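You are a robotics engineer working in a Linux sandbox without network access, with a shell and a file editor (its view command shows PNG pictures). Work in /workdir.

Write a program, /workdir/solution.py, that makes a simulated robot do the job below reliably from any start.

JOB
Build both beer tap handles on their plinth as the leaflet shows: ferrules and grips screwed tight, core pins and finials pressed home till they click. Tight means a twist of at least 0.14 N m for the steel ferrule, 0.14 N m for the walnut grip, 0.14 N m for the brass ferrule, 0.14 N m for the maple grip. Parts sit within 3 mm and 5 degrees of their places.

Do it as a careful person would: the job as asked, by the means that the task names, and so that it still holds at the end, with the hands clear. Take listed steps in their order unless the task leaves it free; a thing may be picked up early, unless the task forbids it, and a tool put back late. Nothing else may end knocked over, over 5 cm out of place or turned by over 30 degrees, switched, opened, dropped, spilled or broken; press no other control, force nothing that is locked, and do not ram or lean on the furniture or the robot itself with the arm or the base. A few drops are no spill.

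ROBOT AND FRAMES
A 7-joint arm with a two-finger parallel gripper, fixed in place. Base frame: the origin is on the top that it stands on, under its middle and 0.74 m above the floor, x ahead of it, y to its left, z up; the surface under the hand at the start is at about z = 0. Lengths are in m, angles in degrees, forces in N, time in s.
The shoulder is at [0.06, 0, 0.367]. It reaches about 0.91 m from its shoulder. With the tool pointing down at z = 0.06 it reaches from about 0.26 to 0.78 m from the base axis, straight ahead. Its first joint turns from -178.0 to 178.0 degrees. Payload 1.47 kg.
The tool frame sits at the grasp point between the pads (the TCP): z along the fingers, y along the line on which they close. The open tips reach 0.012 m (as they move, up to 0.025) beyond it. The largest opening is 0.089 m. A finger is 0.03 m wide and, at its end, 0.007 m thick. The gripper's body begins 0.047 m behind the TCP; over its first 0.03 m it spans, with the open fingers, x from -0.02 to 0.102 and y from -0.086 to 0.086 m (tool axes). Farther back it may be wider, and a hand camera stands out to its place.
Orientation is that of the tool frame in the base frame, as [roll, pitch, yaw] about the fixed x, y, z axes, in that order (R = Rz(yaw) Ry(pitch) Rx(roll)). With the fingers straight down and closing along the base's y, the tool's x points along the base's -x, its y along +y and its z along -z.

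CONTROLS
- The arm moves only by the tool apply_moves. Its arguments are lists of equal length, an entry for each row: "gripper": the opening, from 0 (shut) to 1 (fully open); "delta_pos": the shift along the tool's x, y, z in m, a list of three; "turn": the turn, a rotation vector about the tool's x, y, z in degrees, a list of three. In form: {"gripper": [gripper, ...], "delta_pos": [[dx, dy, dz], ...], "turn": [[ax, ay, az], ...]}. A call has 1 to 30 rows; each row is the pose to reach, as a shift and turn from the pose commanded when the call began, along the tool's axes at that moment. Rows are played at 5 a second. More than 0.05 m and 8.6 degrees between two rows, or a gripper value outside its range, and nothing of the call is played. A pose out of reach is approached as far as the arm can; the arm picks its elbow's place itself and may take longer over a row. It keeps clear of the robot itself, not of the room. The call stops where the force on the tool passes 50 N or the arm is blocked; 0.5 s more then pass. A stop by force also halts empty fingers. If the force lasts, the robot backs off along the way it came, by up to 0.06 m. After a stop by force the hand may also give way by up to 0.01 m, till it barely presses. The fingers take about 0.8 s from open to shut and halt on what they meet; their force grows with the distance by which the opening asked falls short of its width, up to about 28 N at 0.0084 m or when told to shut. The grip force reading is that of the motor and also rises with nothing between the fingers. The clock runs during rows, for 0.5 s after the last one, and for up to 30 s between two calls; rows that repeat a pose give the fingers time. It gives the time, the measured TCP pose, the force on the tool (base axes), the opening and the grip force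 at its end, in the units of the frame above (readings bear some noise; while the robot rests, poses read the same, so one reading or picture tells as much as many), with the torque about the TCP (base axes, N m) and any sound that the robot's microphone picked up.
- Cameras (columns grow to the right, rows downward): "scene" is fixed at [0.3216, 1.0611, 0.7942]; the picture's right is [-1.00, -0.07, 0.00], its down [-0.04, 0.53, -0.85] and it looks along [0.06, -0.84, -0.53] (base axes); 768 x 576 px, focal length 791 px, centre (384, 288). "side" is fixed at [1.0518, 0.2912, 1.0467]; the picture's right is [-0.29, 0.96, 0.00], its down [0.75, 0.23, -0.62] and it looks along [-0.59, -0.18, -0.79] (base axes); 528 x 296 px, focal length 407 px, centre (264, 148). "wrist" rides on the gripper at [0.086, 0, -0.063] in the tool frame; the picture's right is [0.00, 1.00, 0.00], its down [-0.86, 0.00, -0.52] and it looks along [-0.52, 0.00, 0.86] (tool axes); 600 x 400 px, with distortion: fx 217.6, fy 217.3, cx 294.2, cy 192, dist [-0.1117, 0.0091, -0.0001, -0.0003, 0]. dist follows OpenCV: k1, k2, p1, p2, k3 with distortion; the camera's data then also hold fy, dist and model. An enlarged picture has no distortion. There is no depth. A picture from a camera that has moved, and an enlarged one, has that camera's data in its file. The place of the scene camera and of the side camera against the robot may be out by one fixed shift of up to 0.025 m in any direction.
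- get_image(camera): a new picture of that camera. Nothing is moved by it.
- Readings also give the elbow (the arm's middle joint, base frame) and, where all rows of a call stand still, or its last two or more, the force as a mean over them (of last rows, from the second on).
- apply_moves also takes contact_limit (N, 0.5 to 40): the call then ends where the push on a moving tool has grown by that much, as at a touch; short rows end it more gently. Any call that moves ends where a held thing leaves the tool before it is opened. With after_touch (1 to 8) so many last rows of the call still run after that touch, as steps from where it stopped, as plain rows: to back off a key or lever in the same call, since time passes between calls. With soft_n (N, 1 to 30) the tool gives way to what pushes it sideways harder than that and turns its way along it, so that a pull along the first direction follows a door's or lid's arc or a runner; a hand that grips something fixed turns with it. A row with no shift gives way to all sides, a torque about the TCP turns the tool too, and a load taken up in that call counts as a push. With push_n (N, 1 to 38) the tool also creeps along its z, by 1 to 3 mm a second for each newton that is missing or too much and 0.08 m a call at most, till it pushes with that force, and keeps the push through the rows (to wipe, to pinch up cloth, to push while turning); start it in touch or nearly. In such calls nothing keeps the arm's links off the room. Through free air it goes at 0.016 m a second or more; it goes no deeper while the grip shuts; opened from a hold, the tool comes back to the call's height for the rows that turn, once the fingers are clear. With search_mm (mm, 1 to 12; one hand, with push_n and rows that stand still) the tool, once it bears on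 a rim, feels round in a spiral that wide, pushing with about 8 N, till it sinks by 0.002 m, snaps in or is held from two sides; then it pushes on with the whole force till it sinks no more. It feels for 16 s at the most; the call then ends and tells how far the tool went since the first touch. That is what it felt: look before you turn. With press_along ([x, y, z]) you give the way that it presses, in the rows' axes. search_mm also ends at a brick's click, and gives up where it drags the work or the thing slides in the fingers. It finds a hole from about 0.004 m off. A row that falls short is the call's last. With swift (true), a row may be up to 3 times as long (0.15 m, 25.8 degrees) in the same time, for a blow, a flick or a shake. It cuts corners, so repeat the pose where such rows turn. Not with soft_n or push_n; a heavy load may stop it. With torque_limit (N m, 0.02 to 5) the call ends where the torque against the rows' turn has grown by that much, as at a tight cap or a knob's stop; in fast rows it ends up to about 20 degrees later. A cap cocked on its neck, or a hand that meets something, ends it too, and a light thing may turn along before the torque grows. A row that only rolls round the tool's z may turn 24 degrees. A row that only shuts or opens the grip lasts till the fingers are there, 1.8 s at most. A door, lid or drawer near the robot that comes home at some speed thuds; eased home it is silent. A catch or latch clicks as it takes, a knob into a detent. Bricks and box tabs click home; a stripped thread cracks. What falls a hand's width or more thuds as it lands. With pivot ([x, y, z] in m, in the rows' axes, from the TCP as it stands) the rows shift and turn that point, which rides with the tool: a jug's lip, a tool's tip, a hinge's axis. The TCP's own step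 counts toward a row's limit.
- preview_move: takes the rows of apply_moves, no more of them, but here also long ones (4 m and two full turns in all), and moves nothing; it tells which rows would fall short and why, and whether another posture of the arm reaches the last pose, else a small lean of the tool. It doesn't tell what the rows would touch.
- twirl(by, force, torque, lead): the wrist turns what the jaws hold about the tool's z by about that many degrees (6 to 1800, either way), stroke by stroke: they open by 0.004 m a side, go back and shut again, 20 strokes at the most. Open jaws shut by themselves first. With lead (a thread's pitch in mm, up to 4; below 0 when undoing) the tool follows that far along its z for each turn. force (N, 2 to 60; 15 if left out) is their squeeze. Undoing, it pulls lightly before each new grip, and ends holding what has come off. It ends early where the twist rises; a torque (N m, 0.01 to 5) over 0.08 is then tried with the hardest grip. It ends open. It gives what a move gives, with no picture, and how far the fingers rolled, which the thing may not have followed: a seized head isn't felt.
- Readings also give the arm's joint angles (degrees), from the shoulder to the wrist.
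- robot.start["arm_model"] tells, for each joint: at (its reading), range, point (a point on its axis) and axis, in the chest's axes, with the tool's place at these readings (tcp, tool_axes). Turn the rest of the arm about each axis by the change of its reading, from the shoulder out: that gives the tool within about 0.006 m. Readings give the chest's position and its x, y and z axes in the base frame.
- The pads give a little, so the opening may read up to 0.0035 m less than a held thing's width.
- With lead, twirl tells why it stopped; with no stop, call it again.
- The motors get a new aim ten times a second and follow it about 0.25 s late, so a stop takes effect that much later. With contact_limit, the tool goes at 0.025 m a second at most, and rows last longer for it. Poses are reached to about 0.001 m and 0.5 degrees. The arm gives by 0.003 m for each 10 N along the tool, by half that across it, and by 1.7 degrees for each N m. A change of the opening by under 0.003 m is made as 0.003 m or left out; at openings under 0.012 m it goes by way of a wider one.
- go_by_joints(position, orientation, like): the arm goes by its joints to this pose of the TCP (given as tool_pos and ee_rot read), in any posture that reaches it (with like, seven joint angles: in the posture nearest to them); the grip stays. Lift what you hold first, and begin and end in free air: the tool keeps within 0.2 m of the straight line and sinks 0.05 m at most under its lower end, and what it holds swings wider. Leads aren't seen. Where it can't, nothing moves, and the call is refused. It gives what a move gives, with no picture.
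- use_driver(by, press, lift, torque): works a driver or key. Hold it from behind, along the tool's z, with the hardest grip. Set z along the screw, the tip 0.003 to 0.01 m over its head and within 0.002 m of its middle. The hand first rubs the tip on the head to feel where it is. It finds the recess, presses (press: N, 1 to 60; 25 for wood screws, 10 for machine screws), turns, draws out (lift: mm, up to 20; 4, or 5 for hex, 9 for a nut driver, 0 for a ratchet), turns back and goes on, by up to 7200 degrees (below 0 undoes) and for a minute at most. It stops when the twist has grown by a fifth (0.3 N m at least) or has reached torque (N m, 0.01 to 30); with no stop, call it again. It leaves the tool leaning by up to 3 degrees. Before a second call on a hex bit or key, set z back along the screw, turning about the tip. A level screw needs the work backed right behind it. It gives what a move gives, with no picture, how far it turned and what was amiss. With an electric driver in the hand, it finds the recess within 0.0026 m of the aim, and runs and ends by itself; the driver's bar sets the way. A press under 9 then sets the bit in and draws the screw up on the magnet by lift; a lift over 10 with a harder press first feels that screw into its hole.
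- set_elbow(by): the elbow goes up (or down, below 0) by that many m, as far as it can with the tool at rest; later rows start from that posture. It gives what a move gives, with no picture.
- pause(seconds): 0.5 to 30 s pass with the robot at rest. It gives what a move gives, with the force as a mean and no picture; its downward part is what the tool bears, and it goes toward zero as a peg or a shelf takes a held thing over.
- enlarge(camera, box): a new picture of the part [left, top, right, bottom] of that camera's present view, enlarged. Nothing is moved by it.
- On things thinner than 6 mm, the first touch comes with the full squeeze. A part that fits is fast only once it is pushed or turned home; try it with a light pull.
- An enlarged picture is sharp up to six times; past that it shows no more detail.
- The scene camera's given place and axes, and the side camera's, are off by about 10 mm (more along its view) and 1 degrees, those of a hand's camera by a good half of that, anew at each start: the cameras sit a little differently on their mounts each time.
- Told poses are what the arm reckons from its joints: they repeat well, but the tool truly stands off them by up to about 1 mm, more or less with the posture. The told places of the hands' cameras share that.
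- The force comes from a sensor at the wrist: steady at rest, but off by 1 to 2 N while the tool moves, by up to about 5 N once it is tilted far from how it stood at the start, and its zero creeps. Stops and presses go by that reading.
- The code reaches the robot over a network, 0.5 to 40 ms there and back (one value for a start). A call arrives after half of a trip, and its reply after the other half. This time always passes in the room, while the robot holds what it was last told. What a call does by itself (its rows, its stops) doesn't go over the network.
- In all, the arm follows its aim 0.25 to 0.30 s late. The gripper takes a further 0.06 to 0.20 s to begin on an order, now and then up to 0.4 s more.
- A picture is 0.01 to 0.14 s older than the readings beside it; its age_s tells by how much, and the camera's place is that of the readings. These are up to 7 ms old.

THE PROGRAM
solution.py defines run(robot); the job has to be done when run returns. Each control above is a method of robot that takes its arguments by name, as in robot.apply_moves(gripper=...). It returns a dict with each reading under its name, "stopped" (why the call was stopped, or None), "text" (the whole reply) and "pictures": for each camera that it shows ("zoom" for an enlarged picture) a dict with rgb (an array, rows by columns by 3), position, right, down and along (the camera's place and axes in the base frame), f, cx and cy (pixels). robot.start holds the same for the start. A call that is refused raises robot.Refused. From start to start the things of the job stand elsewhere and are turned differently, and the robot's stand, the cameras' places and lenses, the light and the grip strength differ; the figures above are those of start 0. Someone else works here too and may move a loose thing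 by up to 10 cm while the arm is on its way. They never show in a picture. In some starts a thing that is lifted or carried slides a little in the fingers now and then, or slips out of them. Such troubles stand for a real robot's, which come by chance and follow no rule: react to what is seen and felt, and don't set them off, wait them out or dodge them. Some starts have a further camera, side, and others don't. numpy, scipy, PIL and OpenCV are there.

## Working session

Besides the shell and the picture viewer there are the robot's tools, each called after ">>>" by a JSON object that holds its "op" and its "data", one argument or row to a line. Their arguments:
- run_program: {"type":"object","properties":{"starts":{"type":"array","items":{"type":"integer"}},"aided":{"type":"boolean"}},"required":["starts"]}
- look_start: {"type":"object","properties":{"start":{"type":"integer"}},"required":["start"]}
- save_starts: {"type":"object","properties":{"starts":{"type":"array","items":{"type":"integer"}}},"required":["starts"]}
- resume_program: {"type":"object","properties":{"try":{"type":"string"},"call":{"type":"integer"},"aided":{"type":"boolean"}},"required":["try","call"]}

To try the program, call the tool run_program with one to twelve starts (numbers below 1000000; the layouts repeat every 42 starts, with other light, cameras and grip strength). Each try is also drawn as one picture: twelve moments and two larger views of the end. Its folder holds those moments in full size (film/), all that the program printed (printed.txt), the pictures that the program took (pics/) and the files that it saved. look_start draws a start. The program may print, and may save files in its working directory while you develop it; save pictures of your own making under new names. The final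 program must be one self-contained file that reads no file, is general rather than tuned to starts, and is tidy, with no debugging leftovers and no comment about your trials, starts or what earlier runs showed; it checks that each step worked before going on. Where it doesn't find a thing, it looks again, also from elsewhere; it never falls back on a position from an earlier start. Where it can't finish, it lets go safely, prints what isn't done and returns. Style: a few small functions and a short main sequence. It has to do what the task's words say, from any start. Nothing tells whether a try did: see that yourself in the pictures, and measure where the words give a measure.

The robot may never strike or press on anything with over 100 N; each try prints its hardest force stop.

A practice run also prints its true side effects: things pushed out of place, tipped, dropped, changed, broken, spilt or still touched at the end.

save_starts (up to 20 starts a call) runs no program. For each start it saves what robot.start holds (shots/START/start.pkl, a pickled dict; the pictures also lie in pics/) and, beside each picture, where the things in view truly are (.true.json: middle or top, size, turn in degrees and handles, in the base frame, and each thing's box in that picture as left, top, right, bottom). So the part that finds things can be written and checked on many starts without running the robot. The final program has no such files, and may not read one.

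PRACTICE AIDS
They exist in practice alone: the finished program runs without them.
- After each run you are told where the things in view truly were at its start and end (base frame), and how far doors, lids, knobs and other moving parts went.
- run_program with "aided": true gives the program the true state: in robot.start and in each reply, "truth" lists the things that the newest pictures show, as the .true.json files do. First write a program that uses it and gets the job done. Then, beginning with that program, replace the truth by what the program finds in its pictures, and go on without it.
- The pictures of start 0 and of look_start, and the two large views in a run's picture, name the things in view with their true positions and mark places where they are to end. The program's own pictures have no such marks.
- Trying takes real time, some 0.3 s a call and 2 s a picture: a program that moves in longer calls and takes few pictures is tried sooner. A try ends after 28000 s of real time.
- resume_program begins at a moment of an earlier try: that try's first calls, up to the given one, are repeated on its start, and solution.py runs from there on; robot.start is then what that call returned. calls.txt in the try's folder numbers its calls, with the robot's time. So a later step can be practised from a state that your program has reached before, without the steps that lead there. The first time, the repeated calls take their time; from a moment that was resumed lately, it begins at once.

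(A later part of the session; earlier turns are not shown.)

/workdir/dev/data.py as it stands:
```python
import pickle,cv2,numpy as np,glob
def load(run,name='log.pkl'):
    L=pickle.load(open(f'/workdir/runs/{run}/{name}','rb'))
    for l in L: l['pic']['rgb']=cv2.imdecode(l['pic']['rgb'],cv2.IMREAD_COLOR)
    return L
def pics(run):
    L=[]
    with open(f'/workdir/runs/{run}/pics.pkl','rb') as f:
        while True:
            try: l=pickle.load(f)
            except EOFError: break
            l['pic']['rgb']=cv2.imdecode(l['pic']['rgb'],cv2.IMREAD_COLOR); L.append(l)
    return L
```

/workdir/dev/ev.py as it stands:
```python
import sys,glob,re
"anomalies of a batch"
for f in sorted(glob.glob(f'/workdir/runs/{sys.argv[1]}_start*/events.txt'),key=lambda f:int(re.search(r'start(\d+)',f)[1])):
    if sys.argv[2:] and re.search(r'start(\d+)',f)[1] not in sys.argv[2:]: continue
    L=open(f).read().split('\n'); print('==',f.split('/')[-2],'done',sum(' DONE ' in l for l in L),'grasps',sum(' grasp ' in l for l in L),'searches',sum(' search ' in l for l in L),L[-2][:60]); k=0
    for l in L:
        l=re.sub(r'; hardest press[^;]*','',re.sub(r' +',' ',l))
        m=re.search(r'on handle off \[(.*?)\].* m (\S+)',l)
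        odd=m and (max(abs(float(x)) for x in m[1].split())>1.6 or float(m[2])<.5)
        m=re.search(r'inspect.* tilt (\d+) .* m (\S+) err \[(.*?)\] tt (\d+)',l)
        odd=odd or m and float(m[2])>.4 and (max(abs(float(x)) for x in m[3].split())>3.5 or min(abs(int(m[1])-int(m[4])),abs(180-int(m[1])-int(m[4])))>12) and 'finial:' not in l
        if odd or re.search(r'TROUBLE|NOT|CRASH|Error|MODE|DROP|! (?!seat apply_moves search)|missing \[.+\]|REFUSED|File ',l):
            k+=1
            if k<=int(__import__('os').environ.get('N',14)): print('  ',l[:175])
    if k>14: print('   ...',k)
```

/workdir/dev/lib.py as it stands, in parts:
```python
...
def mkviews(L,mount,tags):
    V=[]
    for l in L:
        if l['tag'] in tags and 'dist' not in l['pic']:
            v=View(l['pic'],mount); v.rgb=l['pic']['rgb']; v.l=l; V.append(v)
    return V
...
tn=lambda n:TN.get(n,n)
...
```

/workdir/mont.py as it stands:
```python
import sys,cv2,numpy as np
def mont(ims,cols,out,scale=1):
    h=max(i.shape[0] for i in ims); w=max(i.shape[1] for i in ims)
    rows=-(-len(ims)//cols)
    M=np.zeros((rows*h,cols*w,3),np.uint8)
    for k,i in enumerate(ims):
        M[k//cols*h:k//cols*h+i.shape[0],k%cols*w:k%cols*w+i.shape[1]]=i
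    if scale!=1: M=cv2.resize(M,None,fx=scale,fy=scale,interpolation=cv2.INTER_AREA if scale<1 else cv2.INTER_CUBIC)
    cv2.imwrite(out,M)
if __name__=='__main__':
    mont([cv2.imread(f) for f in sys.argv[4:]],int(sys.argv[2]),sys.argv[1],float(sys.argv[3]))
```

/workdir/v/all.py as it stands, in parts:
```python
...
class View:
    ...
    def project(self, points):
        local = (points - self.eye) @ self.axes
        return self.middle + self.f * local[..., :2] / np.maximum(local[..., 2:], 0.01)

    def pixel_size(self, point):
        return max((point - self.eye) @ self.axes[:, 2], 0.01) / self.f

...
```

```bash
cd /workdir; python3 dev/ev.py 023 13 15 14 6; grep "ball axis\|tilting\|TROUBLE" runs/023_start0/events.txt runs/023_start7/events.txt -h | sed 's/steel finial at.*tilt/tilt/; s/  */ /g' | cut -c1-130
```

```text
== 023_start6 done 1 grasps 4 searches 0 341 END mem 311 cpu 120 t 567.7
   276 TROUBLE in enter no way to get the hand there
   284 on handle off [0.1 0.4 4. ] brass ferrule at [ 235.8 -126.2 46.4] tilt 0 sc 0.73 m 0.70 err [-1.2 0.8 -1.6] tt 0
   284 TROUBLE in enter no way to get the hand there
   292 on handle off [ 0.4 -0.2 4.6] brass ferrule at [ 236.1 -126.8 47. ] tilt 0 sc 0.73 m 0.67 err [-0.9 0.2 -1. ] tt 0
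   292 TROUBLE in enter no way to get the hand there
   300 on handle off [0.5 0.3 4.1] brass ferrule at [ 236.2 -126.3 46.5] tilt 0 sc 0.73 m 0.71 err [-0.8 0.7 -1.5] tt 0
   300 TROUBLE in enter no way to get the hand there
   308 on handle off [0.3 0.1 4.2] brass ferrule at [ 236. -126.5 46.6] tilt 0 sc 0.71 m 0.65 err [-1. 0.5 -1.4] tt 0
   308 TROUBLE in enter no way to get the hand there
   316 on handle off [ 0.4 -0.4 4.7] brass ferrule at [ 236.1 -127. 47.1] tilt 0 sc 0.74 m 0.72 err [-0.9 -0. -0.9] tt 0
   316 TROUBLE in enter no way to get the hand there
   324 on handle off [0.2 0.2 3.9] brass ferrule at [ 235.9 -126.4 46.3] tilt 0 sc 0.70 m 0.64 err [-1.1 0.6 -1.7] tt 0
   324 TROUBLE in enter no way to get the hand there
   332 on handle off [0.5 0.3 4.1] brass ferrule at [ 236.2 -126.3 46.5] tilt 0 sc 0.74 m 0.72 err [-0.8 0.7 -1.5] tt 0
   ... 17
== 023_start13 done 14 grasps 21 searches 2 837 END mem 345 cpu 179 t 1539.5
   796 TROUBLE in press it did not click
   836 on handle off [-0.8 0.6 -2. ] brass finial at [ 307.5 -126. 190. ] tilt 0 sc 0.72 m 0.70 err [ 1.5 0. -3. ] tt 1
== 023_start14 done 3 grasps 6 searches 1 373 END mem 312 cpu 213 t 872.1
   306 TROUBLE in enter no way to get the hand there
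   315 NOT seen on handle
   315 TROUBLE in enter no way to get the hand there
   323 NOT seen on handle
   323 TROUBLE in enter no way to get the hand there
   331 NOT seen on handle
   331 TROUBLE in enter no way to get the hand there
   339 NOT seen on handle
   339 TROUBLE in enter no way to get the hand there
   348 NOT seen on handle
   348 TROUBLE in enter no way to get the hand there
   356 NOT seen on handle
   356 TROUBLE in enter no way to get the hand there
   364 NOT seen on handle
   ... 17
== 023_start15 done 13 grasps 26 searches 2 1165 END mem 374 cpu 337 t 2039.2
   181 stock taken t=316.8 missing ['steel pin']
   189 ! take apply_moves stopped in row 6: the held thing left the tool
   197 NOT seen on handle
   358 on handle off [ 1.3 1.7 -1.7] steel ferrule at [308.8 233.1 40.7] tilt 0 sc 0.48 m 0.48 err [ 1.8 1.1 -2.3] tt 0
   620 on handle off [ 0.4 -0. -1.7] steel pin at [307.9 231.4 139.3] tilt 0 sc 0.50 m 0.64 err [ 0.9 0.4 -2.7] tt 1
   664 on handle off [-0.4 0.5 -1.7] brass pin at [306.5 127.8 139.3] tilt 0 sc 0.43 m 0.57 err [ 0.5 0.8 -2.7] tt 1
   854 on handle off [1.8 0.8 0.3] steel finial at [309.3 232.2 190.9] tilt 0 sc 0.75 m 0.74 err [ 1.3 0.2 -0.1] tt 1
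   863 ! set_down apply_moves heard: thud ; stopped in row 3: the held thing left the tool
   863 TROUBLE in enter it slipped
   863 TROUBLE in set_down it slipped
   871 NOT seen on handle
   956 TROUBLE in close_on the fingers did not get it
   964 NOT seen on handle
   1004 ! take apply_moves stopped in row 6: the held thing left the tool
   ... 21
162 ball axis [ 0.01 -0. -1. ] heading -18 tilt 180 sc 0.84 m 0.00 err [ 0.7 -3.2 -0.1] tt 180 yaw 7.0
194 ball axis [0. 0. 1.] heading 0 tilt 0 sc 0.51 m 0.51 err [ 2. -3.7 -0.1] tt 90 yaw 161.0
202 tilting 50
202 TROUBLE in enter no way to get the hand there
202 TROUBLE in set_down no way to get the hand there
226 ball axis [ 0.2 0.98 -0.01] heading 78 tilt 91 sc 0.75 m 0.00 err [ 2. -2. 0.3] tt 90 yaw 169.0
260 ball axis [0. 0. 1.] heading 0 tilt 0 sc 0.80 m 0.79 err [ 2.2 -1.3 0.1] tt 0 yaw 154.0
268 tilting 65
268 TROUBLE in enter no way to get the hand there
268 TROUBLE in set_down no way to get the hand there
292 ball axis [0. 0. 1.] heading 0 tilt 0 sc 0.79 m 0.78 err [ 2.1 -0.9 -0.8] tt 0 yaw 155.0
300 tilting 65
300 TROUBLE in enter no way to get the hand there
300 TROUBLE in set_down no way to get the hand there
324 ball axis [0. 0. 1.] heading 0 tilt 0 sc 0.74 m 0.73 err [ 2. -1.4 -0. ] tt 0 yaw 152.0
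332 tilting 65
332 TROUBLE in enter no way to get the hand there
332 TROUBLE in set_down no way to get the hand there
357 ball axis [0. 0. 1.] heading 0 tilt 0 sc 0.76 m 0.76 err [ 1.8 -1.6 -0.4] tt 0 yaw 144.0
365 tilting 35
365 TROUBLE in enter no way to get the hand there
365 TROUBLE in set_down no way to get the hand there
389 ball axis [0. 0. 1.] heading 0 tilt 0 sc 0.78 m 0.78 err [ 1.5 -1.3 -0.4] tt 0 yaw 156.0
397 tilting 35
397 TROUBLE in enter no way to get the hand there
397 TROUBLE in set_down no way to get the hand there
421 ball axis [0. 0. 1.] heading 0 tilt 0 sc 0.78 m 0.78 err [ 2. -1.5 0.3] tt 0 yaw 147.0
429 tilting 65
429 TROUBLE in enter no way to get the hand there
429 TROUBLE in set_down no way to get the hand there
453 ball axis [0. 0. 1.] heading 0 tilt 0 sc 0.77 m 0.76 err [ 2.2 -1.4 -0.7] tt 0 yaw 159.0
461 tilting 65
461 TROUBLE in enter no way to get the hand there
461 TROUBLE in set_down no way to get the hand there
485 ball axis [0. 0. 1.] heading 0 tilt 0 sc 0.77 m 0.77 err [ 1.3 -1.3 -0.6] tt 0 yaw 160.0
493 tilting 35
493 TROUBLE in enter no way to get the hand there
493 TROUBLE in set_down no way to get the hand there
517 ball axis [0. 0. 1.] heading 0 tilt 0 sc 0.79 m 0.78 err [ 1.7 -1. -0.3] tt 0 yaw 160.0
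525 tilting 50
525 TROUBLE in enter no way to get the hand there
525 TROUBLE in set_down no way to get the hand there
550 ball axis [0. 0. 1.] heading 0 tilt 0 sc 0.76 m 0.75 err [ 2.3 -1.7 -0.5] tt 0 yaw 160.0
558 tilting 65
558 TROUBLE in enter no way to get the hand there
558 TROUBLE in set_down no way to get the hand there
582 ball axis [0. 0. 1.] heading 0 tilt 0 sc 0.78 m 0.78 err [ 2.3 -1.6 -0.4] tt 0 yaw 161.0
590 tilting 50
590 TROUBLE in enter no way to get the hand there
590 TROUBLE in set_down no way to get the hand there
154 ball axis [-0.09 -0.62 -0.78] heading -98 tilt 142 sc 0.76 m 0.00 err [1.7 0.6 0.1] tt 141 yaw -46.0
164 TROUBLE in enter it slipped
164 TROUBLE in set_down it slipped
230 ball axis [-0.91 -0.05 -0.4 ] heading -177 tilt 114 sc 0.75 m 0.00 err [ 1.2 0.6 -0.1] tt 113 yaw -77.0
242 TROUBLE in enter it slipped
242 TROUBLE in set_down it slipped
304 ball axis [0. 0. 1.] heading 0 tilt 0 sc 0.58 m 0.58 err [ 2.1 -1.1 1.4] tt 98 yaw -96.0
312 tilting 50
312 TROUBLE in enter no way to get the hand there
312 TROUBLE in set_down no way to get the hand there
346 ball axis [0. 0. 1.] heading 0 tilt 0 sc 0.56 m 0.55 err [0.5 0.5 0.8] tt 90 yaw 168.0
354 tilting 65
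354 TROUBLE in enter no way to get the hand there
354 TROUBLE in set_down no way to get the hand there
386 ball axis [0.26 0.96 0.1 ] heading 75 tilt 84 sc 0.67 m 0.00 err [ 1.3 0.2 -0.3] tt 90 yaw -13.0
424 ball axis [0. 0. 1.] heading 0 tilt 0 sc 0.72 m 0.72 err [ 1.4 0.7 -0.3] tt 0 yaw 28.0
432 tilting 65
432 TROUBLE in enter no way to get the hand there
432 TROUBLE in set_down no way to get the hand there
456 ball axis [0. 0. 1.] heading 0 tilt 0 sc 0.78 m 0.78 err [1.4 0.8 0.3] tt 0 yaw 27.0
464 tilting 65
464 TROUBLE in enter no way to get the hand there
464 TROUBLE in set_down no way to get the hand there
488 ball axis [0. 0. 1.] heading 0 tilt 0 sc 0.76 m 0.75 err [ 2.1 0.6 -0.4] tt 0 yaw 25.0
496 tilting 35
496 TROUBLE in enter no way to get the hand there
496 TROUBLE in set_down no way to get the hand there
520 ball axis [0. 0. 1.] heading 0 tilt 0 sc 0.76 m 0.76 err [ 1. 0.6 -0.1] tt 0 yaw 23.0
528 tilting 35
528 TROUBLE in enter no way to get the hand there
528 TROUBLE in set_down no way to get the hand there
557 ball axis [0. 0. 1.] heading 0 tilt 0 sc 0.73 m 0.73 err [ 1.7 1.2 -0.5] tt 0 yaw 21.0
565 tilting 65
565 TROUBLE in enter no way to get the hand there
565 TROUBLE in set_down no way to get the hand there
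594 ball axis [0. 0. 1.] heading 0 tilt 0 sc 0.72 m 0.71 err [ 1.5 0.3 -0.5] tt 0 yaw 21.0
602 tilting 65
602 TROUBLE in enter no way to get the hand there
602 TROUBLE in set_down no way to get the hand there
634 ball axis [0. 0. 1.] heading 0 tilt 0 sc 0.76 m 0.75 err [ 1.3 1.2 -0.1] tt 0 yaw 21.0
642 tilting 35
642 TROUBLE in enter no way to get the hand there
642 TROUBLE in set_down no way to get the hand there
666 ball axis [0. 0. 1.] heading 0 tilt 0 sc 0.77 m 0.76 err [1.4 0.3 0.2] tt 0 yaw 20.0
674 tilting 50
674 TROUBLE in enter no way to get the hand there
674 TROUBLE in set_down no way to get the hand there
702 ball axis [0. 0. 1.] heading 0 tilt 0 sc 0.76 m 0.75 err [ 1.1 0.5 -0. ] tt 0 yaw 20.0
710 tilting 65
710 TROUBLE in enter no way to get the hand there
710 TROUBLE in set_down no way to get the hand there
```

View /workdir/runs/023_start13/film.png

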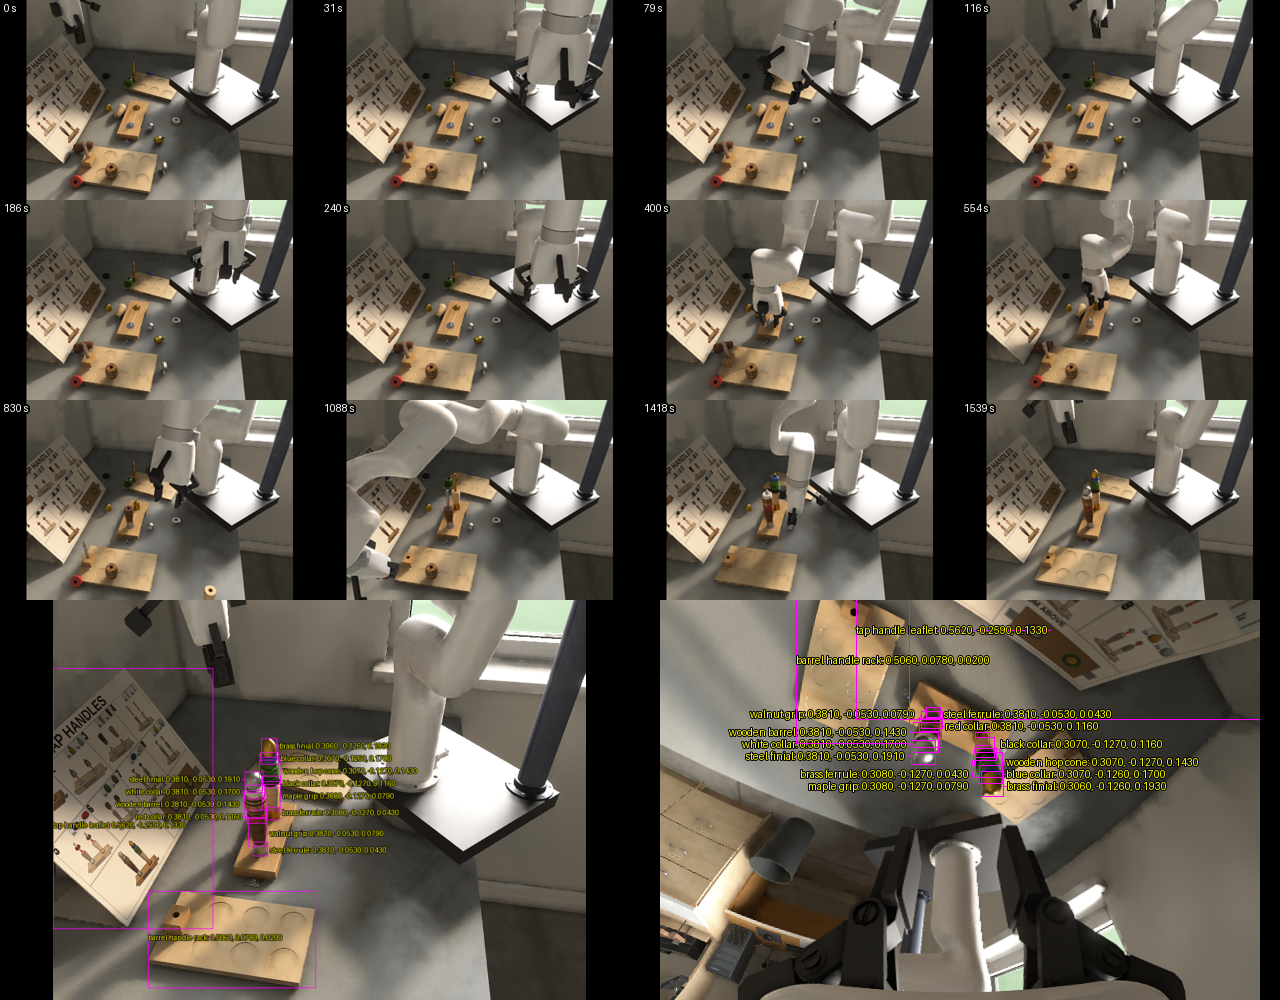

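```bash
cd /workdir && for s in 9 7 15; do echo == $s; grep -B1 "left the tool" runs/023_start$s/events.txt | grep -v "^--" | sed 's/  */ /g; s/the held thing//' | cut -c1-140; done; sed -n '/^854 DONE/,$p' runs/023_start15/events.txt | sed 's/  */ /g' | grep -v "left the\|stock" | cut -c1-135 | tail -32
```

```text
== 9
159 grasp steel ferrule cost 2.7 fits 0 pitch 75 w 26+16 tilt -14 side 0 roll -20 in hand [ 0. 0. 18.]
168 ! set_down apply_moves stopped in row 10:  left the tool
256 grasp steel ferrule cost 0.3 fits 1 pitch 0 w 26+16 tilt 0 side 0 roll 2 in hand [ 0. 0. 11.]
261 ! take apply_moves stopped in row 5:  left the tool
507 grasp brass ferrule cost 3.2 fits 0 pitch 68 w 26+16 tilt -23 side 0 roll 144 in hand [ 4. 0. 20.]
517 ! set_down apply_moves heard: thud ; stopped in row 13:  left the tool
== 7
157 grasp steel finial cost 5.7 fits 0 pitch -120 w 29+16 tilt 22 side -0 roll 12 in hand [ 0. 0. 19.]
164 ! set_down go_by_joints heard: thud ; stopped:  left the tool
233 grasp steel finial cost 3.2 fits 0 pitch 82 w 29+16 tilt -31 side 0 roll 94 in hand [-0. 0. 22.]
242 ! set_down apply_moves stopped in row 17:  left the tool
== 15
184 grasp steel ferrule cost 5.9 fits 0 pitch 82 w 26+8 tilt -6 side 24 roll 115 in hand [ 4. 0. 21.]
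189 ! take apply_moves stopped in row 6:  left the tool
857 grasp brass finial cost 5.9 fits 0 pitch 98 w 28+16 tilt 24 side 0 roll -5 in hand [ 2. 0. 20.]
863 ! set_down apply_moves heard: thud ; stopped in row 3:  left the tool
999 grasp brass finial cost 1.0 fits 1 pitch 0 w 28+16 tilt 0 side 0 roll 2 in hand [ 0. 0. 16.]
1004 ! take apply_moves stopped in row 6:  left the tool
863 TROUBLE in set_down it slipped
871 NOT seen on handle
879 inspect brass finial: brass finial at [445. -19.7 19.3] tilt 0 sc 0.12 m -0.76 err [ 97. -346.7 6.3] tt 108
923 inspect brass finial: brass finial at [347.5 327.3 14.5] tilt 94 sc 0.49 m 0.46 err [-0.5 0.3 1.5] tt 108
926 grasp brass finial cost 6.4 fits 0 pitch 180 w 32+16 tilt 6 side 4 roll -125 in hand [-8. 0. 16.]
938 set down [0.0087 0.4517 0.0154] tool [-179.8, 0.2, 36.5]
947 inspect brass finial: brass finial at [ 7. 450.2 19.8] tilt 34 sc 0.48 m 0.46 err [ 3. -1.8 6.8] tt 108
950 grasp brass finial cost 1.7 fits 0 pitch 15 w 28+16 tilt -19 side 0 roll -5 in hand [ 2. 0. 13.]
956 TROUBLE in close_on the fingers did not get it
964 NOT seen on handle
970 inspect brass finial: brass finial at [ 5.3 451.2 13.8] tilt 95 sc 0.50 m 0.47 err [ 1.3 -0.8 0.8] tt 108
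973 grasp brass finial cost 3.4 fits 0 pitch 75 w 28+16 tilt -20 side 0 roll 23 in hand [-2. 0. 20.]
987 set down [0.0383 0.4513 0.0185] tool [179.5, -65.1, 33.1]
996 inspect brass finial: brass finial at [ 30.7 445.8 13.9] tilt 0 sc 0.80 m 0.78 err [ 0.7 -0.2 -2.1] tt 0
999 grasp brass finial cost 1.0 fits 1 pitch 0 w 28+16 tilt 0 side 0 roll 2 in hand [ 0. 0. 16.]
1012 NOT seen on handle
1018 inspect brass finial: brass finial at [ 28.1 434.2 11.8] tilt 0 sc 0.04 m -0.87 err [ 70.1 -85.8 -4.2] tt 0
1063 inspect brass finial: brass finial at [-41.5 518.7 12.9] tilt 0 sc 0.68 m 0.66 err [ 0.5 -1.3 -3.1] tt 0
1066 grasp brass finial cost 1.1 fits 1 pitch 0 w 28+16 tilt 0 side 0 roll -5 in hand [ 0. 0. 16.]
1078 seated brass finial foot 178.3
1096 pressed foot 170.9
1104 on handle off [ 1.7 1.2 -3.3] brass finial at [308.6 128.5 188.7] tilt 0 sc 0.70 m 0.68 err [ 0.6 1.5 -4.3] tt 1
1111 pressed foot 172.8
1119 on handle off [ 1.6 1.4 -2.2] brass finial at [308.5 128.7 189.8] tilt 0 sc 0.69 m 0.68 err [ 1.5 0.7 -3.2] tt 0
1126 pressed foot 173.8
1134 on handle off [ 1.8 1.2 -1.7] brass finial at [308.7 128.6 190.3] tilt 0 sc 0.72 m 0.71 err [ 1.7 0.6 -2.7] tt 0
1141 pressed foot 174.3
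1149 on handle off [ 1.9 0.5 -2.4] brass finial at [308.8 127.9 189.6] tilt 0 sc 0.69 m 0.68 err [ 0.8 0.9 -3.4] tt 1
1156 pressed foot 173.6
1164 on handle off [ 1.8 0.6 -1.9] brass finial at [308.7 127.9 190.1] tilt 0 sc 0.72 m 0.71 err [ 1.7 0.9 -2.9] tt 0
1164 TROUBLE in mount the brass finial could not be fitted
1165 END mem 374 cpu 337 t 2039.2
```

```bash
cd /workdir && sed -n '/DONE steel ferrule/,$p' runs/023_start9/events.txt | sed 's/  */ /g' | grep -v "m -\|m 0.[012]" | cut -c1-140 | head -12;  grep "inspect maple" runs/023_start14/events.txt; grep "steel pin" runs/023_start15/events.txt | head -12 | sed 's/  */ /g' | cut -c1-120
cat > dev/p5.py <<'E'
from lib import *
def last(run,name,nmax=9999,k=3,tag='inspect'):
    "the last inspection views that show the part near their middle"
    A=[l for l in pics(run) if tag in l['tag'] and l['n']<=nmax]; out=[]
    for l in A[::-1]:
        u=[u for u in l['truth'] or [] if u['name']==tn(name)]
        if u:
            v=mkviews([l],l['mount'].copy(),[l['tag']])[0]; P=np.array(u[0]['centre'])
            if norm(v.project(P)-v.size/2)<110: v.P=P; v.u=u[0]; out.append(v)
        if len(out)==k: break
    return out
def crop(v,P,h,n=300):
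    px=v.project(P); h=h/v.pixel_size(P); s=n/2/h
    return cv2.warpAffine(v.rgb[...,::-1],np.array([[s,0,n/2-px[0]*s],[0,s,n/2-px[1]*s]]),(n,n),flags=cv2.INTER_CUBIC)
if __name__=='__main__':
    ims=[crop(v,v.P,.08,400) for v in last('023_start14','maple grip')]+[crop(v,v.P,.07,400) for v in last('023_start9','brass ferrule',450)]
    mont(ims,3,'v/a.png')
E
python3 dev/p5.py
```

```text
377 DONE steel ferrule t=601.5
380 grasp brass ferrule cost 3.2 fits 0 pitch 68 w 26+16 tilt -22 side 0 roll 132 in hand [ 4. 0. 20.]
413 TROUBLE in enter no way to get the hand there
413 TROUBLE in set_down no way to get the hand there
439 TROUBLE in enter no way to get the hand there
439 TROUBLE in set_down no way to get the hand there
440 ! let_go apply_moves heard: thud
447 NOT seen on handle
504 inspect brass ferrule: brass ferrule at [ 23.6 -340.4 12.6] tilt 91 sc 0.66 m 0.65 err [-1.4 -0.4 -0.4] tt 90
504 stock taken t=710.3 missing []
507 grasp brass ferrule cost 3.2 fits 0 pitch 68 w 26+16 tilt -23 side 0 roll 144 in hand [ 4. 0. 20.]
517 ! set_down apply_moves heard: thud ; stopped in row 13: the held thing left the tool
112 inspect maple grip: maple grip at [543.2 215.3  18.7] tilt 78 sc 0.75 m 0.67 err [-0.8 -0.7 -0.3] tt 78
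59 inspect steel pin: steel pin at [406.5 413.2 60.3] tilt 0 sc 0.34 m 0.19 err [ 9.5 -4.8 -2.7] tt 0
65 inspect steel pin: white collar at [415.2 -79.3 24.1] tilt 90 sc 0.25 m -0.58 err [ -75.8 -519.3 18.1] tt 0
71 inspect steel pin: white collar at [359.2 194.7 39.3] tilt 70 sc 0.33 m 0.09 err [-131.8 -245.3 33.3] tt 0
77 inspect steel pin: steel pin at [368.1 492.1 3.6] tilt 90 sc 0.37 m 0.14 err [-28.9 74.1 -59.4] tt 0
83 inspect steel pin: steel pin at [250.8 -8.3 12.7] tilt 89 sc 0.36 m 0.19 err [-146.2 -426.3 -50.3] tt 0
89 inspect steel pin: steel pin at [341.5 338.5 11.9] tilt 90 sc 0.36 m 0.20 err [-55.5 -79.5 -51.1] tt 0
95 inspect steel pin: steel finial at [134.6 54.7 17.8] tilt 0 sc 0.08 m 0.07 err [-213.4 -481.3 2.8] tt 0
101 inspect steel pin: steel pin at [426.4 389.1 18.9] tilt 89 sc 0.31 m 0.07 err [ 29.4 -28.9 -44.1] tt 0
181 stock taken t=316.8 missing ['steel pin']
247 inspect steel pin: steel pin at [397.5 417. 61.9] tilt 0 sc 0.46 m 0.60 err [ 0.5 -1. -1.1] tt 0
578 grasp steel pin cost 0.2 fits 1 pitch 0 w 10+16 tilt 0 side 0 roll -3 in hand [ 0. 0. 47.]
590 seated steel pin foot 102.3
```

View /workdir/v/a.png

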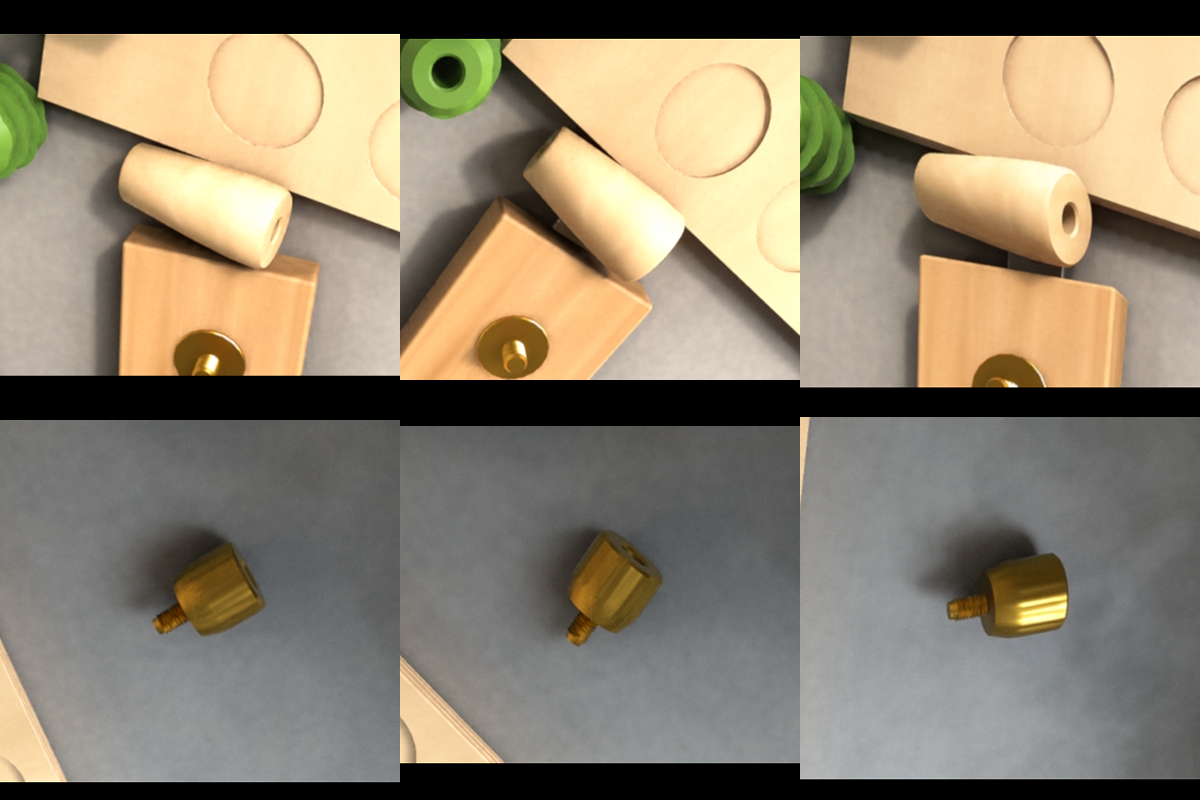

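```bash
cd /workdir; wc -l src/*.py; cat src/a_head.py src/b_shape.py src/c_models.py
```

```text
   58 src/a_head.py
  102 src/b_shape.py
   42 src/c_models.py
  181 src/d_view.py
  178 src/e_arm.py
   83 src/f_room.py
  145 src/g_travel.py
   95 src/h_find.py
  164 src/i_parts.py
   66 src/j_stock.py
  152 src/k_grasp.py
  183 src/l_build.py
 1449 total
"""Builds the two beer tap handles on their plinth, in the order of the leaflet.

Things are found by fitting the outlines of their known shapes to pictures of the hand camera. A part that lies is
stood up on a free spot first, so that every part is fitted with the fingers pointing down its axis.
"""
import collections
import contextlib
import copy
import functools
import heapq
import itertools

import cv2
import numpy as np
from numpy.linalg import norm
from scipy import ndimage, optimize
from scipy.spatial import cKDTree
from scipy.spatial.transform import Rotation

MM = 0.001
X, Y, Z = np.eye(3)


# ---------------------------------------------------------------- geometry

def unit(v):
    return v / np.maximum(norm(v, axis=-1, keepdims=True), 1e-12)


def turn(axis, degrees):
    return Rotation.from_rotvec(np.multiply.outer(np.radians(degrees), axis)).as_matrix()


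def heading(v):
    return np.degrees(np.arctan2(v[1], v[0]))


def level(degrees):
    return turn(Z, degrees) @ X


def angle(a, b):
    return np.degrees(np.arccos(np.clip(np.sum(unit(a) * unit(b), axis=-1), -1, 1)))


def frame_along(axis):
    """A rotation whose z is the given axis."""
    side = unit(np.cross(Y if abs(axis[1]) < 0.9 else X, axis))
    return np.column_stack([side, np.cross(axis, side), axis])


def grid(*ranges):
    return np.stack(np.meshgrid(*ranges, indexing="ij"), -1).reshape(-1, len(ranges))


def span(reach, step):
    return np.arange(-round(reach / step), round(reach / step) + 1) * step


class Shape:
    """Boxes (low corner, high corner) and turned profiles (origin, [(radius, height), ...]), given in mm."""

    def __init__(self, boxes=(), lathes=(), step=1.5):
        self.boxes = [np.array(box) * MM for box in boxes]
        self.lathes = [(np.array(origin) * MM, np.array(profile) * MM) for origin, profile in lathes]
        self.step = step * MM
        edges = [edge for box in self.boxes for edge in self.box_edges(*box)]
        edges += [ring for lathe in self.lathes for ring in self.rings(*lathe)]
        self.point, self.tangent, self.face_a, self.face_b = np.concatenate(edges, axis=1)
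        self.sharp = angle(self.face_a, self.face_b) > 28
        self.walls = np.array([wall for lathe in self.lathes for wall in self.wall_samples(*lathe)]).reshape(-1, 6)

    def box_edges(self, low, high):
        for along, side_a, side_b in itertools.product(range(3), (0, 1), (0, 1)):
            a, b = (along + 1) % 3, (along + 2) % 3
            places = np.arange(low[along] + self.step / 2, high[along], self.step)
            edge = np.zeros((4, len(places), 3))
            edge[0, :, along], edge[0, :, a], edge[0, :, b] = places, (low, high)[side_a][a], (low, high)[side_b][b]
            edge[1, :, along], edge[2, :, a], edge[3, :, b] = 1, 2 * side_a - 1, 2 * side_b - 1
            yield edge

    def rings(self, origin, profile):
        faces = unit(np.diff(profile, axis=0))[:, ::-1] * [1, -1]
        for (radius, height), below, above in zip(profile[1:-1], faces, faces[1:]):
            out = level(np.linspace(0, 360, max(12, int(2 * np.pi * radius / self.step)), endpoint=False))
            yield np.array([origin + radius * out + height * Z, np.cross(Z, out),
                            below[0] * out + below[1] * Z, above[0] * out + above[1] * Z])

    def wall_samples(self, origin, profile):
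        for start, end in zip(profile, profile[1:]):
            outward, upward = unit(end - start)[::-1] * [1, -1]
            count = max(1, round(norm(end - start) / self.step))
            for share in (np.arange(count) + 0.5) / count if outward > 0.1 else ():
                radius, height = start + share * (end - start)
                yield *(origin + height * Z), radius, outward, upward

    def inside(self, points):
        """Which points lie in the solid; holes count as filled."""
        found = np.zeros(points.shape[:-1], bool)
        for low, high in self.boxes:
            found |= np.all((points > low) & (points < high), axis=-1)
        for origin, profile in self.lathes:
            rim = profile[profile[:, 1].argmin():len(profile) - profile[::-1, 1].argmax()]
            local = points - origin
            found |= np.hypot(local[..., 0], local[..., 1]) < np.interp(local[..., 2], *rim.T[::-1], left=0, right=0)
        return found

    def outline(self, eye):
        """Points, tangents and (on the silhouette only) outward normals of the edges seen from eye."""
        sight = eye - self.point
        sees_a, sees_b = np.sum(sight * self.face_a, 1) > 0, np.sum(sight * self.face_b, 1) > 0
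        rim = sees_a != sees_b
        keep = rim | (sees_a & self.sharp)
        parts = [(self.point[keep], self.tangent[keep], ((self.face_a + self.face_b) * rim[:, None])[keep])]
        centre, (radius, outward, upward) = self.walls[:, :3], self.walls[:, 3:].T
        sight = eye - centre
        cosine = (radius * outward - upward * sight[:, 2]) / (outward * norm(sight[:, :2], axis=1) + 1e-9)
        ok = abs(cosine) < 1
        for side in (-1, 1):
            bearing = np.arctan2(sight[ok, 1], sight[ok, 0]) + side * np.arccos(cosine[ok])
            out = np.column_stack([np.cos(bearing), np.sin(bearing), 0 * bearing])
            parts.append((centre[ok] + radius[ok, None] * out, outward[ok, None] * Z - upward[ok, None] * out,
                          outward[ok, None] * out + upward[ok, None] * Z))
        point, tangent, normal = (np.concatenate(column) for column in zip(*parts))
        ray = point + unit(eye - point) * (np.array([2.5, 5, 8, 13, 20, 30]) * MM)[:, None, None] + normal * 0.3 * MM
        seen = ~self.inside(ray).any(0)
        return point[seen], tangent[seen], normal[seen]

    def rest(self, rotation):
        """How high the origin is over the top that the shape rests on."""
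        return -np.min(rotation[..., 2, :] @ self.point.T, axis=-1)

    def surface(self):
        """Points all over the solid, for keeping clear of it."""
        clouds = [grid(*(np.linspace(a, b, int((b - a) / (2 * self.step)) + 2) for a, b in zip(low, high)))
                  for low, high in self.boxes]
        clouds = [c[(c == c.max(0)).any(1) | (c == c.min(0))[:, :2].any(1)] for c in clouds]
        clouds += [wall[:3] + wall[3] * level(np.linspace(0, 360, int(3 * wall[3] / self.step) + 2))
                   for wall in self.walls[::2]]
        return np.concatenate(clouds + [self.point[::2]])


def turned(*profile, waist, lean):
    """A turned part about its middle; the profile runs from the axis at the foot round to the axis at the top.

    It is gripped at the height waist, and rocks back onto its foot when let go at up to lean degrees.
    """
    radii, heights = np.transpose(profile)
    length = heights.min() + heights.max()
    shape = Shape(lathes=[((0, 0, -length / 2), profile)])
    shape.length, shape.radius = length * MM, radii.max() * MM
    shape.waist, shape.lean = (waist - length / 2) * MM, lean
    shape.two_faced = np.array_equal(radii, radii[::-1])
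    return shape


def bored(*wall, **handling):
    foot, top = wall[0][1], wall[-1][1]
    return turned((5.7, foot + 3), (5.7, foot), *wall, (5.7, top), (5.7, top - 3), **handling)


SOCKET = (5, 4), (5, 1), (6.1, 0)
FERRULE = turned(*SOCKET, (12.1, 0), (13, 1.2), (13, 16.7), (10.8, 24), (3.2, 24), (3.2, 36.8), (0, 36.8),
                 waist=14, lean=20)
GRIP = bored((11.3, 0), (13, 10), (14.9, 25), (16.4, 40), (17, 50), (16.9, 57), (15.6, 62), waist=50, lean=5)
PIN = turned((0, 0), (4.9, 0), (4.9, 98), (0, 98), waist=84, lean=0)
WIDE_COLLAR, SLIM_COLLAR = (bored((radius, 0.3), (radius, 11.7), waist=10, lean=30) for radius in (17.8, 15.8))
BARREL = bored((15.5, 0), (17.6, 6), (19.5, 14), (19.8, 21), (19.5, 28), (17.6, 36), (15.5, 42), waist=21, lean=15)
HOP_CONE = bored((15, 0), (19.6, 9), (17.6, 17.3), (20.5, 18.3), (16.9, 25.4), (19.8, 26.4), (13.6, 35.4), (16.6, 36.4),
                 (12, 42), waist=19, lean=12)
BALL = turned(*SOCKET, (8.9, 0), (12.8, 5), (14.2, 10), (14.5, 15), (13.8, 20), (11.5, 25), (7.5, 28.3), (3, 29.3),
              (0, 29.3), waist=15, lean=24)
ACORN = turned(*SOCKET, (11, 0), (13.6, 4), (14, 9), (13.6, 14), (12.1, 20), (9.6, 25), (5.2, 29.5), (0, 32),
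               waist=10, lean=15)
STUD_OFFSET, STUD_TOP, PIN_HOLDER = 0.052, 0.038, np.array([0, 0.098, 0.063])
STUD = [(0, 0), (15.3, 0), (15.3, 2), (4.8, 2), (4.8, 16), (0, 16)]
PLINTH = Shape([((-99.8, -39.8, 0), (99.8, 39.8, 21.3)), ((-120, -12, 0), (-100, 12, 2)), ((100, -12, 0), (120, 12, 2))],
               [((side * 52, 0, 22), STUD) for side in (-1, 1)], step=2)
RACK = Shape([((-70, -120, 0), (70, 120, 13.7)), ((-20, 83, 13.7), (20, 113, 39.6))], step=3)
LEAFLET = Shape([((-210, 0, 0), (210, 3, 297))], step=6)
LEAFLET_FOOT = Shape([((-210, 0, 0), (210, 193, 5))], step=6)
STAND = Shape([((-180, -128, 75), (140, 205, 100))], [((0, 0, 0), [(0, 0), (120, 0), (120, 75), (0, 75)])], step=6)

# The parts in the leaflet's order. A part's foot ends at the height home, after being screwed or pressed down by travel.
Part = collections.namedtuple("Part", "name handle shape home fixing travel colour")
STEEL, BRASS = (-0.05, 0.01, -0.01), (-0.3, 0.26, -0.85)
PARTS = {row[0]: Part(*row) for row in (
    ("steel ferrule", "steel", FERRULE, 0.024, "screw", 0.005, STEEL),
    ("brass ferrule", "brass", FERRULE, 0.024, "screw", 0.005, BRASS),
    ("walnut grip", "steel", GRIP, 0.048, "screw", 0.005, (-0.17, 0.33, -0.23)),
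    ("maple grip", "brass", GRIP, 0.048, "screw", 0.005, (0.3, 0.15, -0.24)),
    ("steel pin", "steel", PIN, 0.092, "press", 0.006, STEEL),
    ("brass pin", "brass", PIN, 0.092, "press", 0.006, BRASS),
    ("red collar", "steel", WIDE_COLLAR, 0.110, None, 0, (-0.45, 0.92, -0.06)),
    ("black collar", "brass", WIDE_COLLAR, 0.110, None, 0, (-0.75, 0.02, 0.02)),
    ("barrel", "steel", BARREL, 0.122, None, 0, (-0.15, 0.31, -0.39)),
    ("hop cone", "brass", HOP_CONE, 0.122, None, 0, (-0.25, -0.32, -0.66)),
    ("white collar", "steel", SLIM_COLLAR, 0.164, None, 0, (0.4, 0.03, -0.04)),
    ("blue collar", "brass", SLIM_COLLAR, 0.164, None, 0, (-0.3, -0.34, 0.49)),
    ("steel finial", "steel", BALL, 0.176, "press", 0.002, STEEL),
    ("brass finial", "brass", ACORN, 0.176, "press", 0.002, BRASS))}
```

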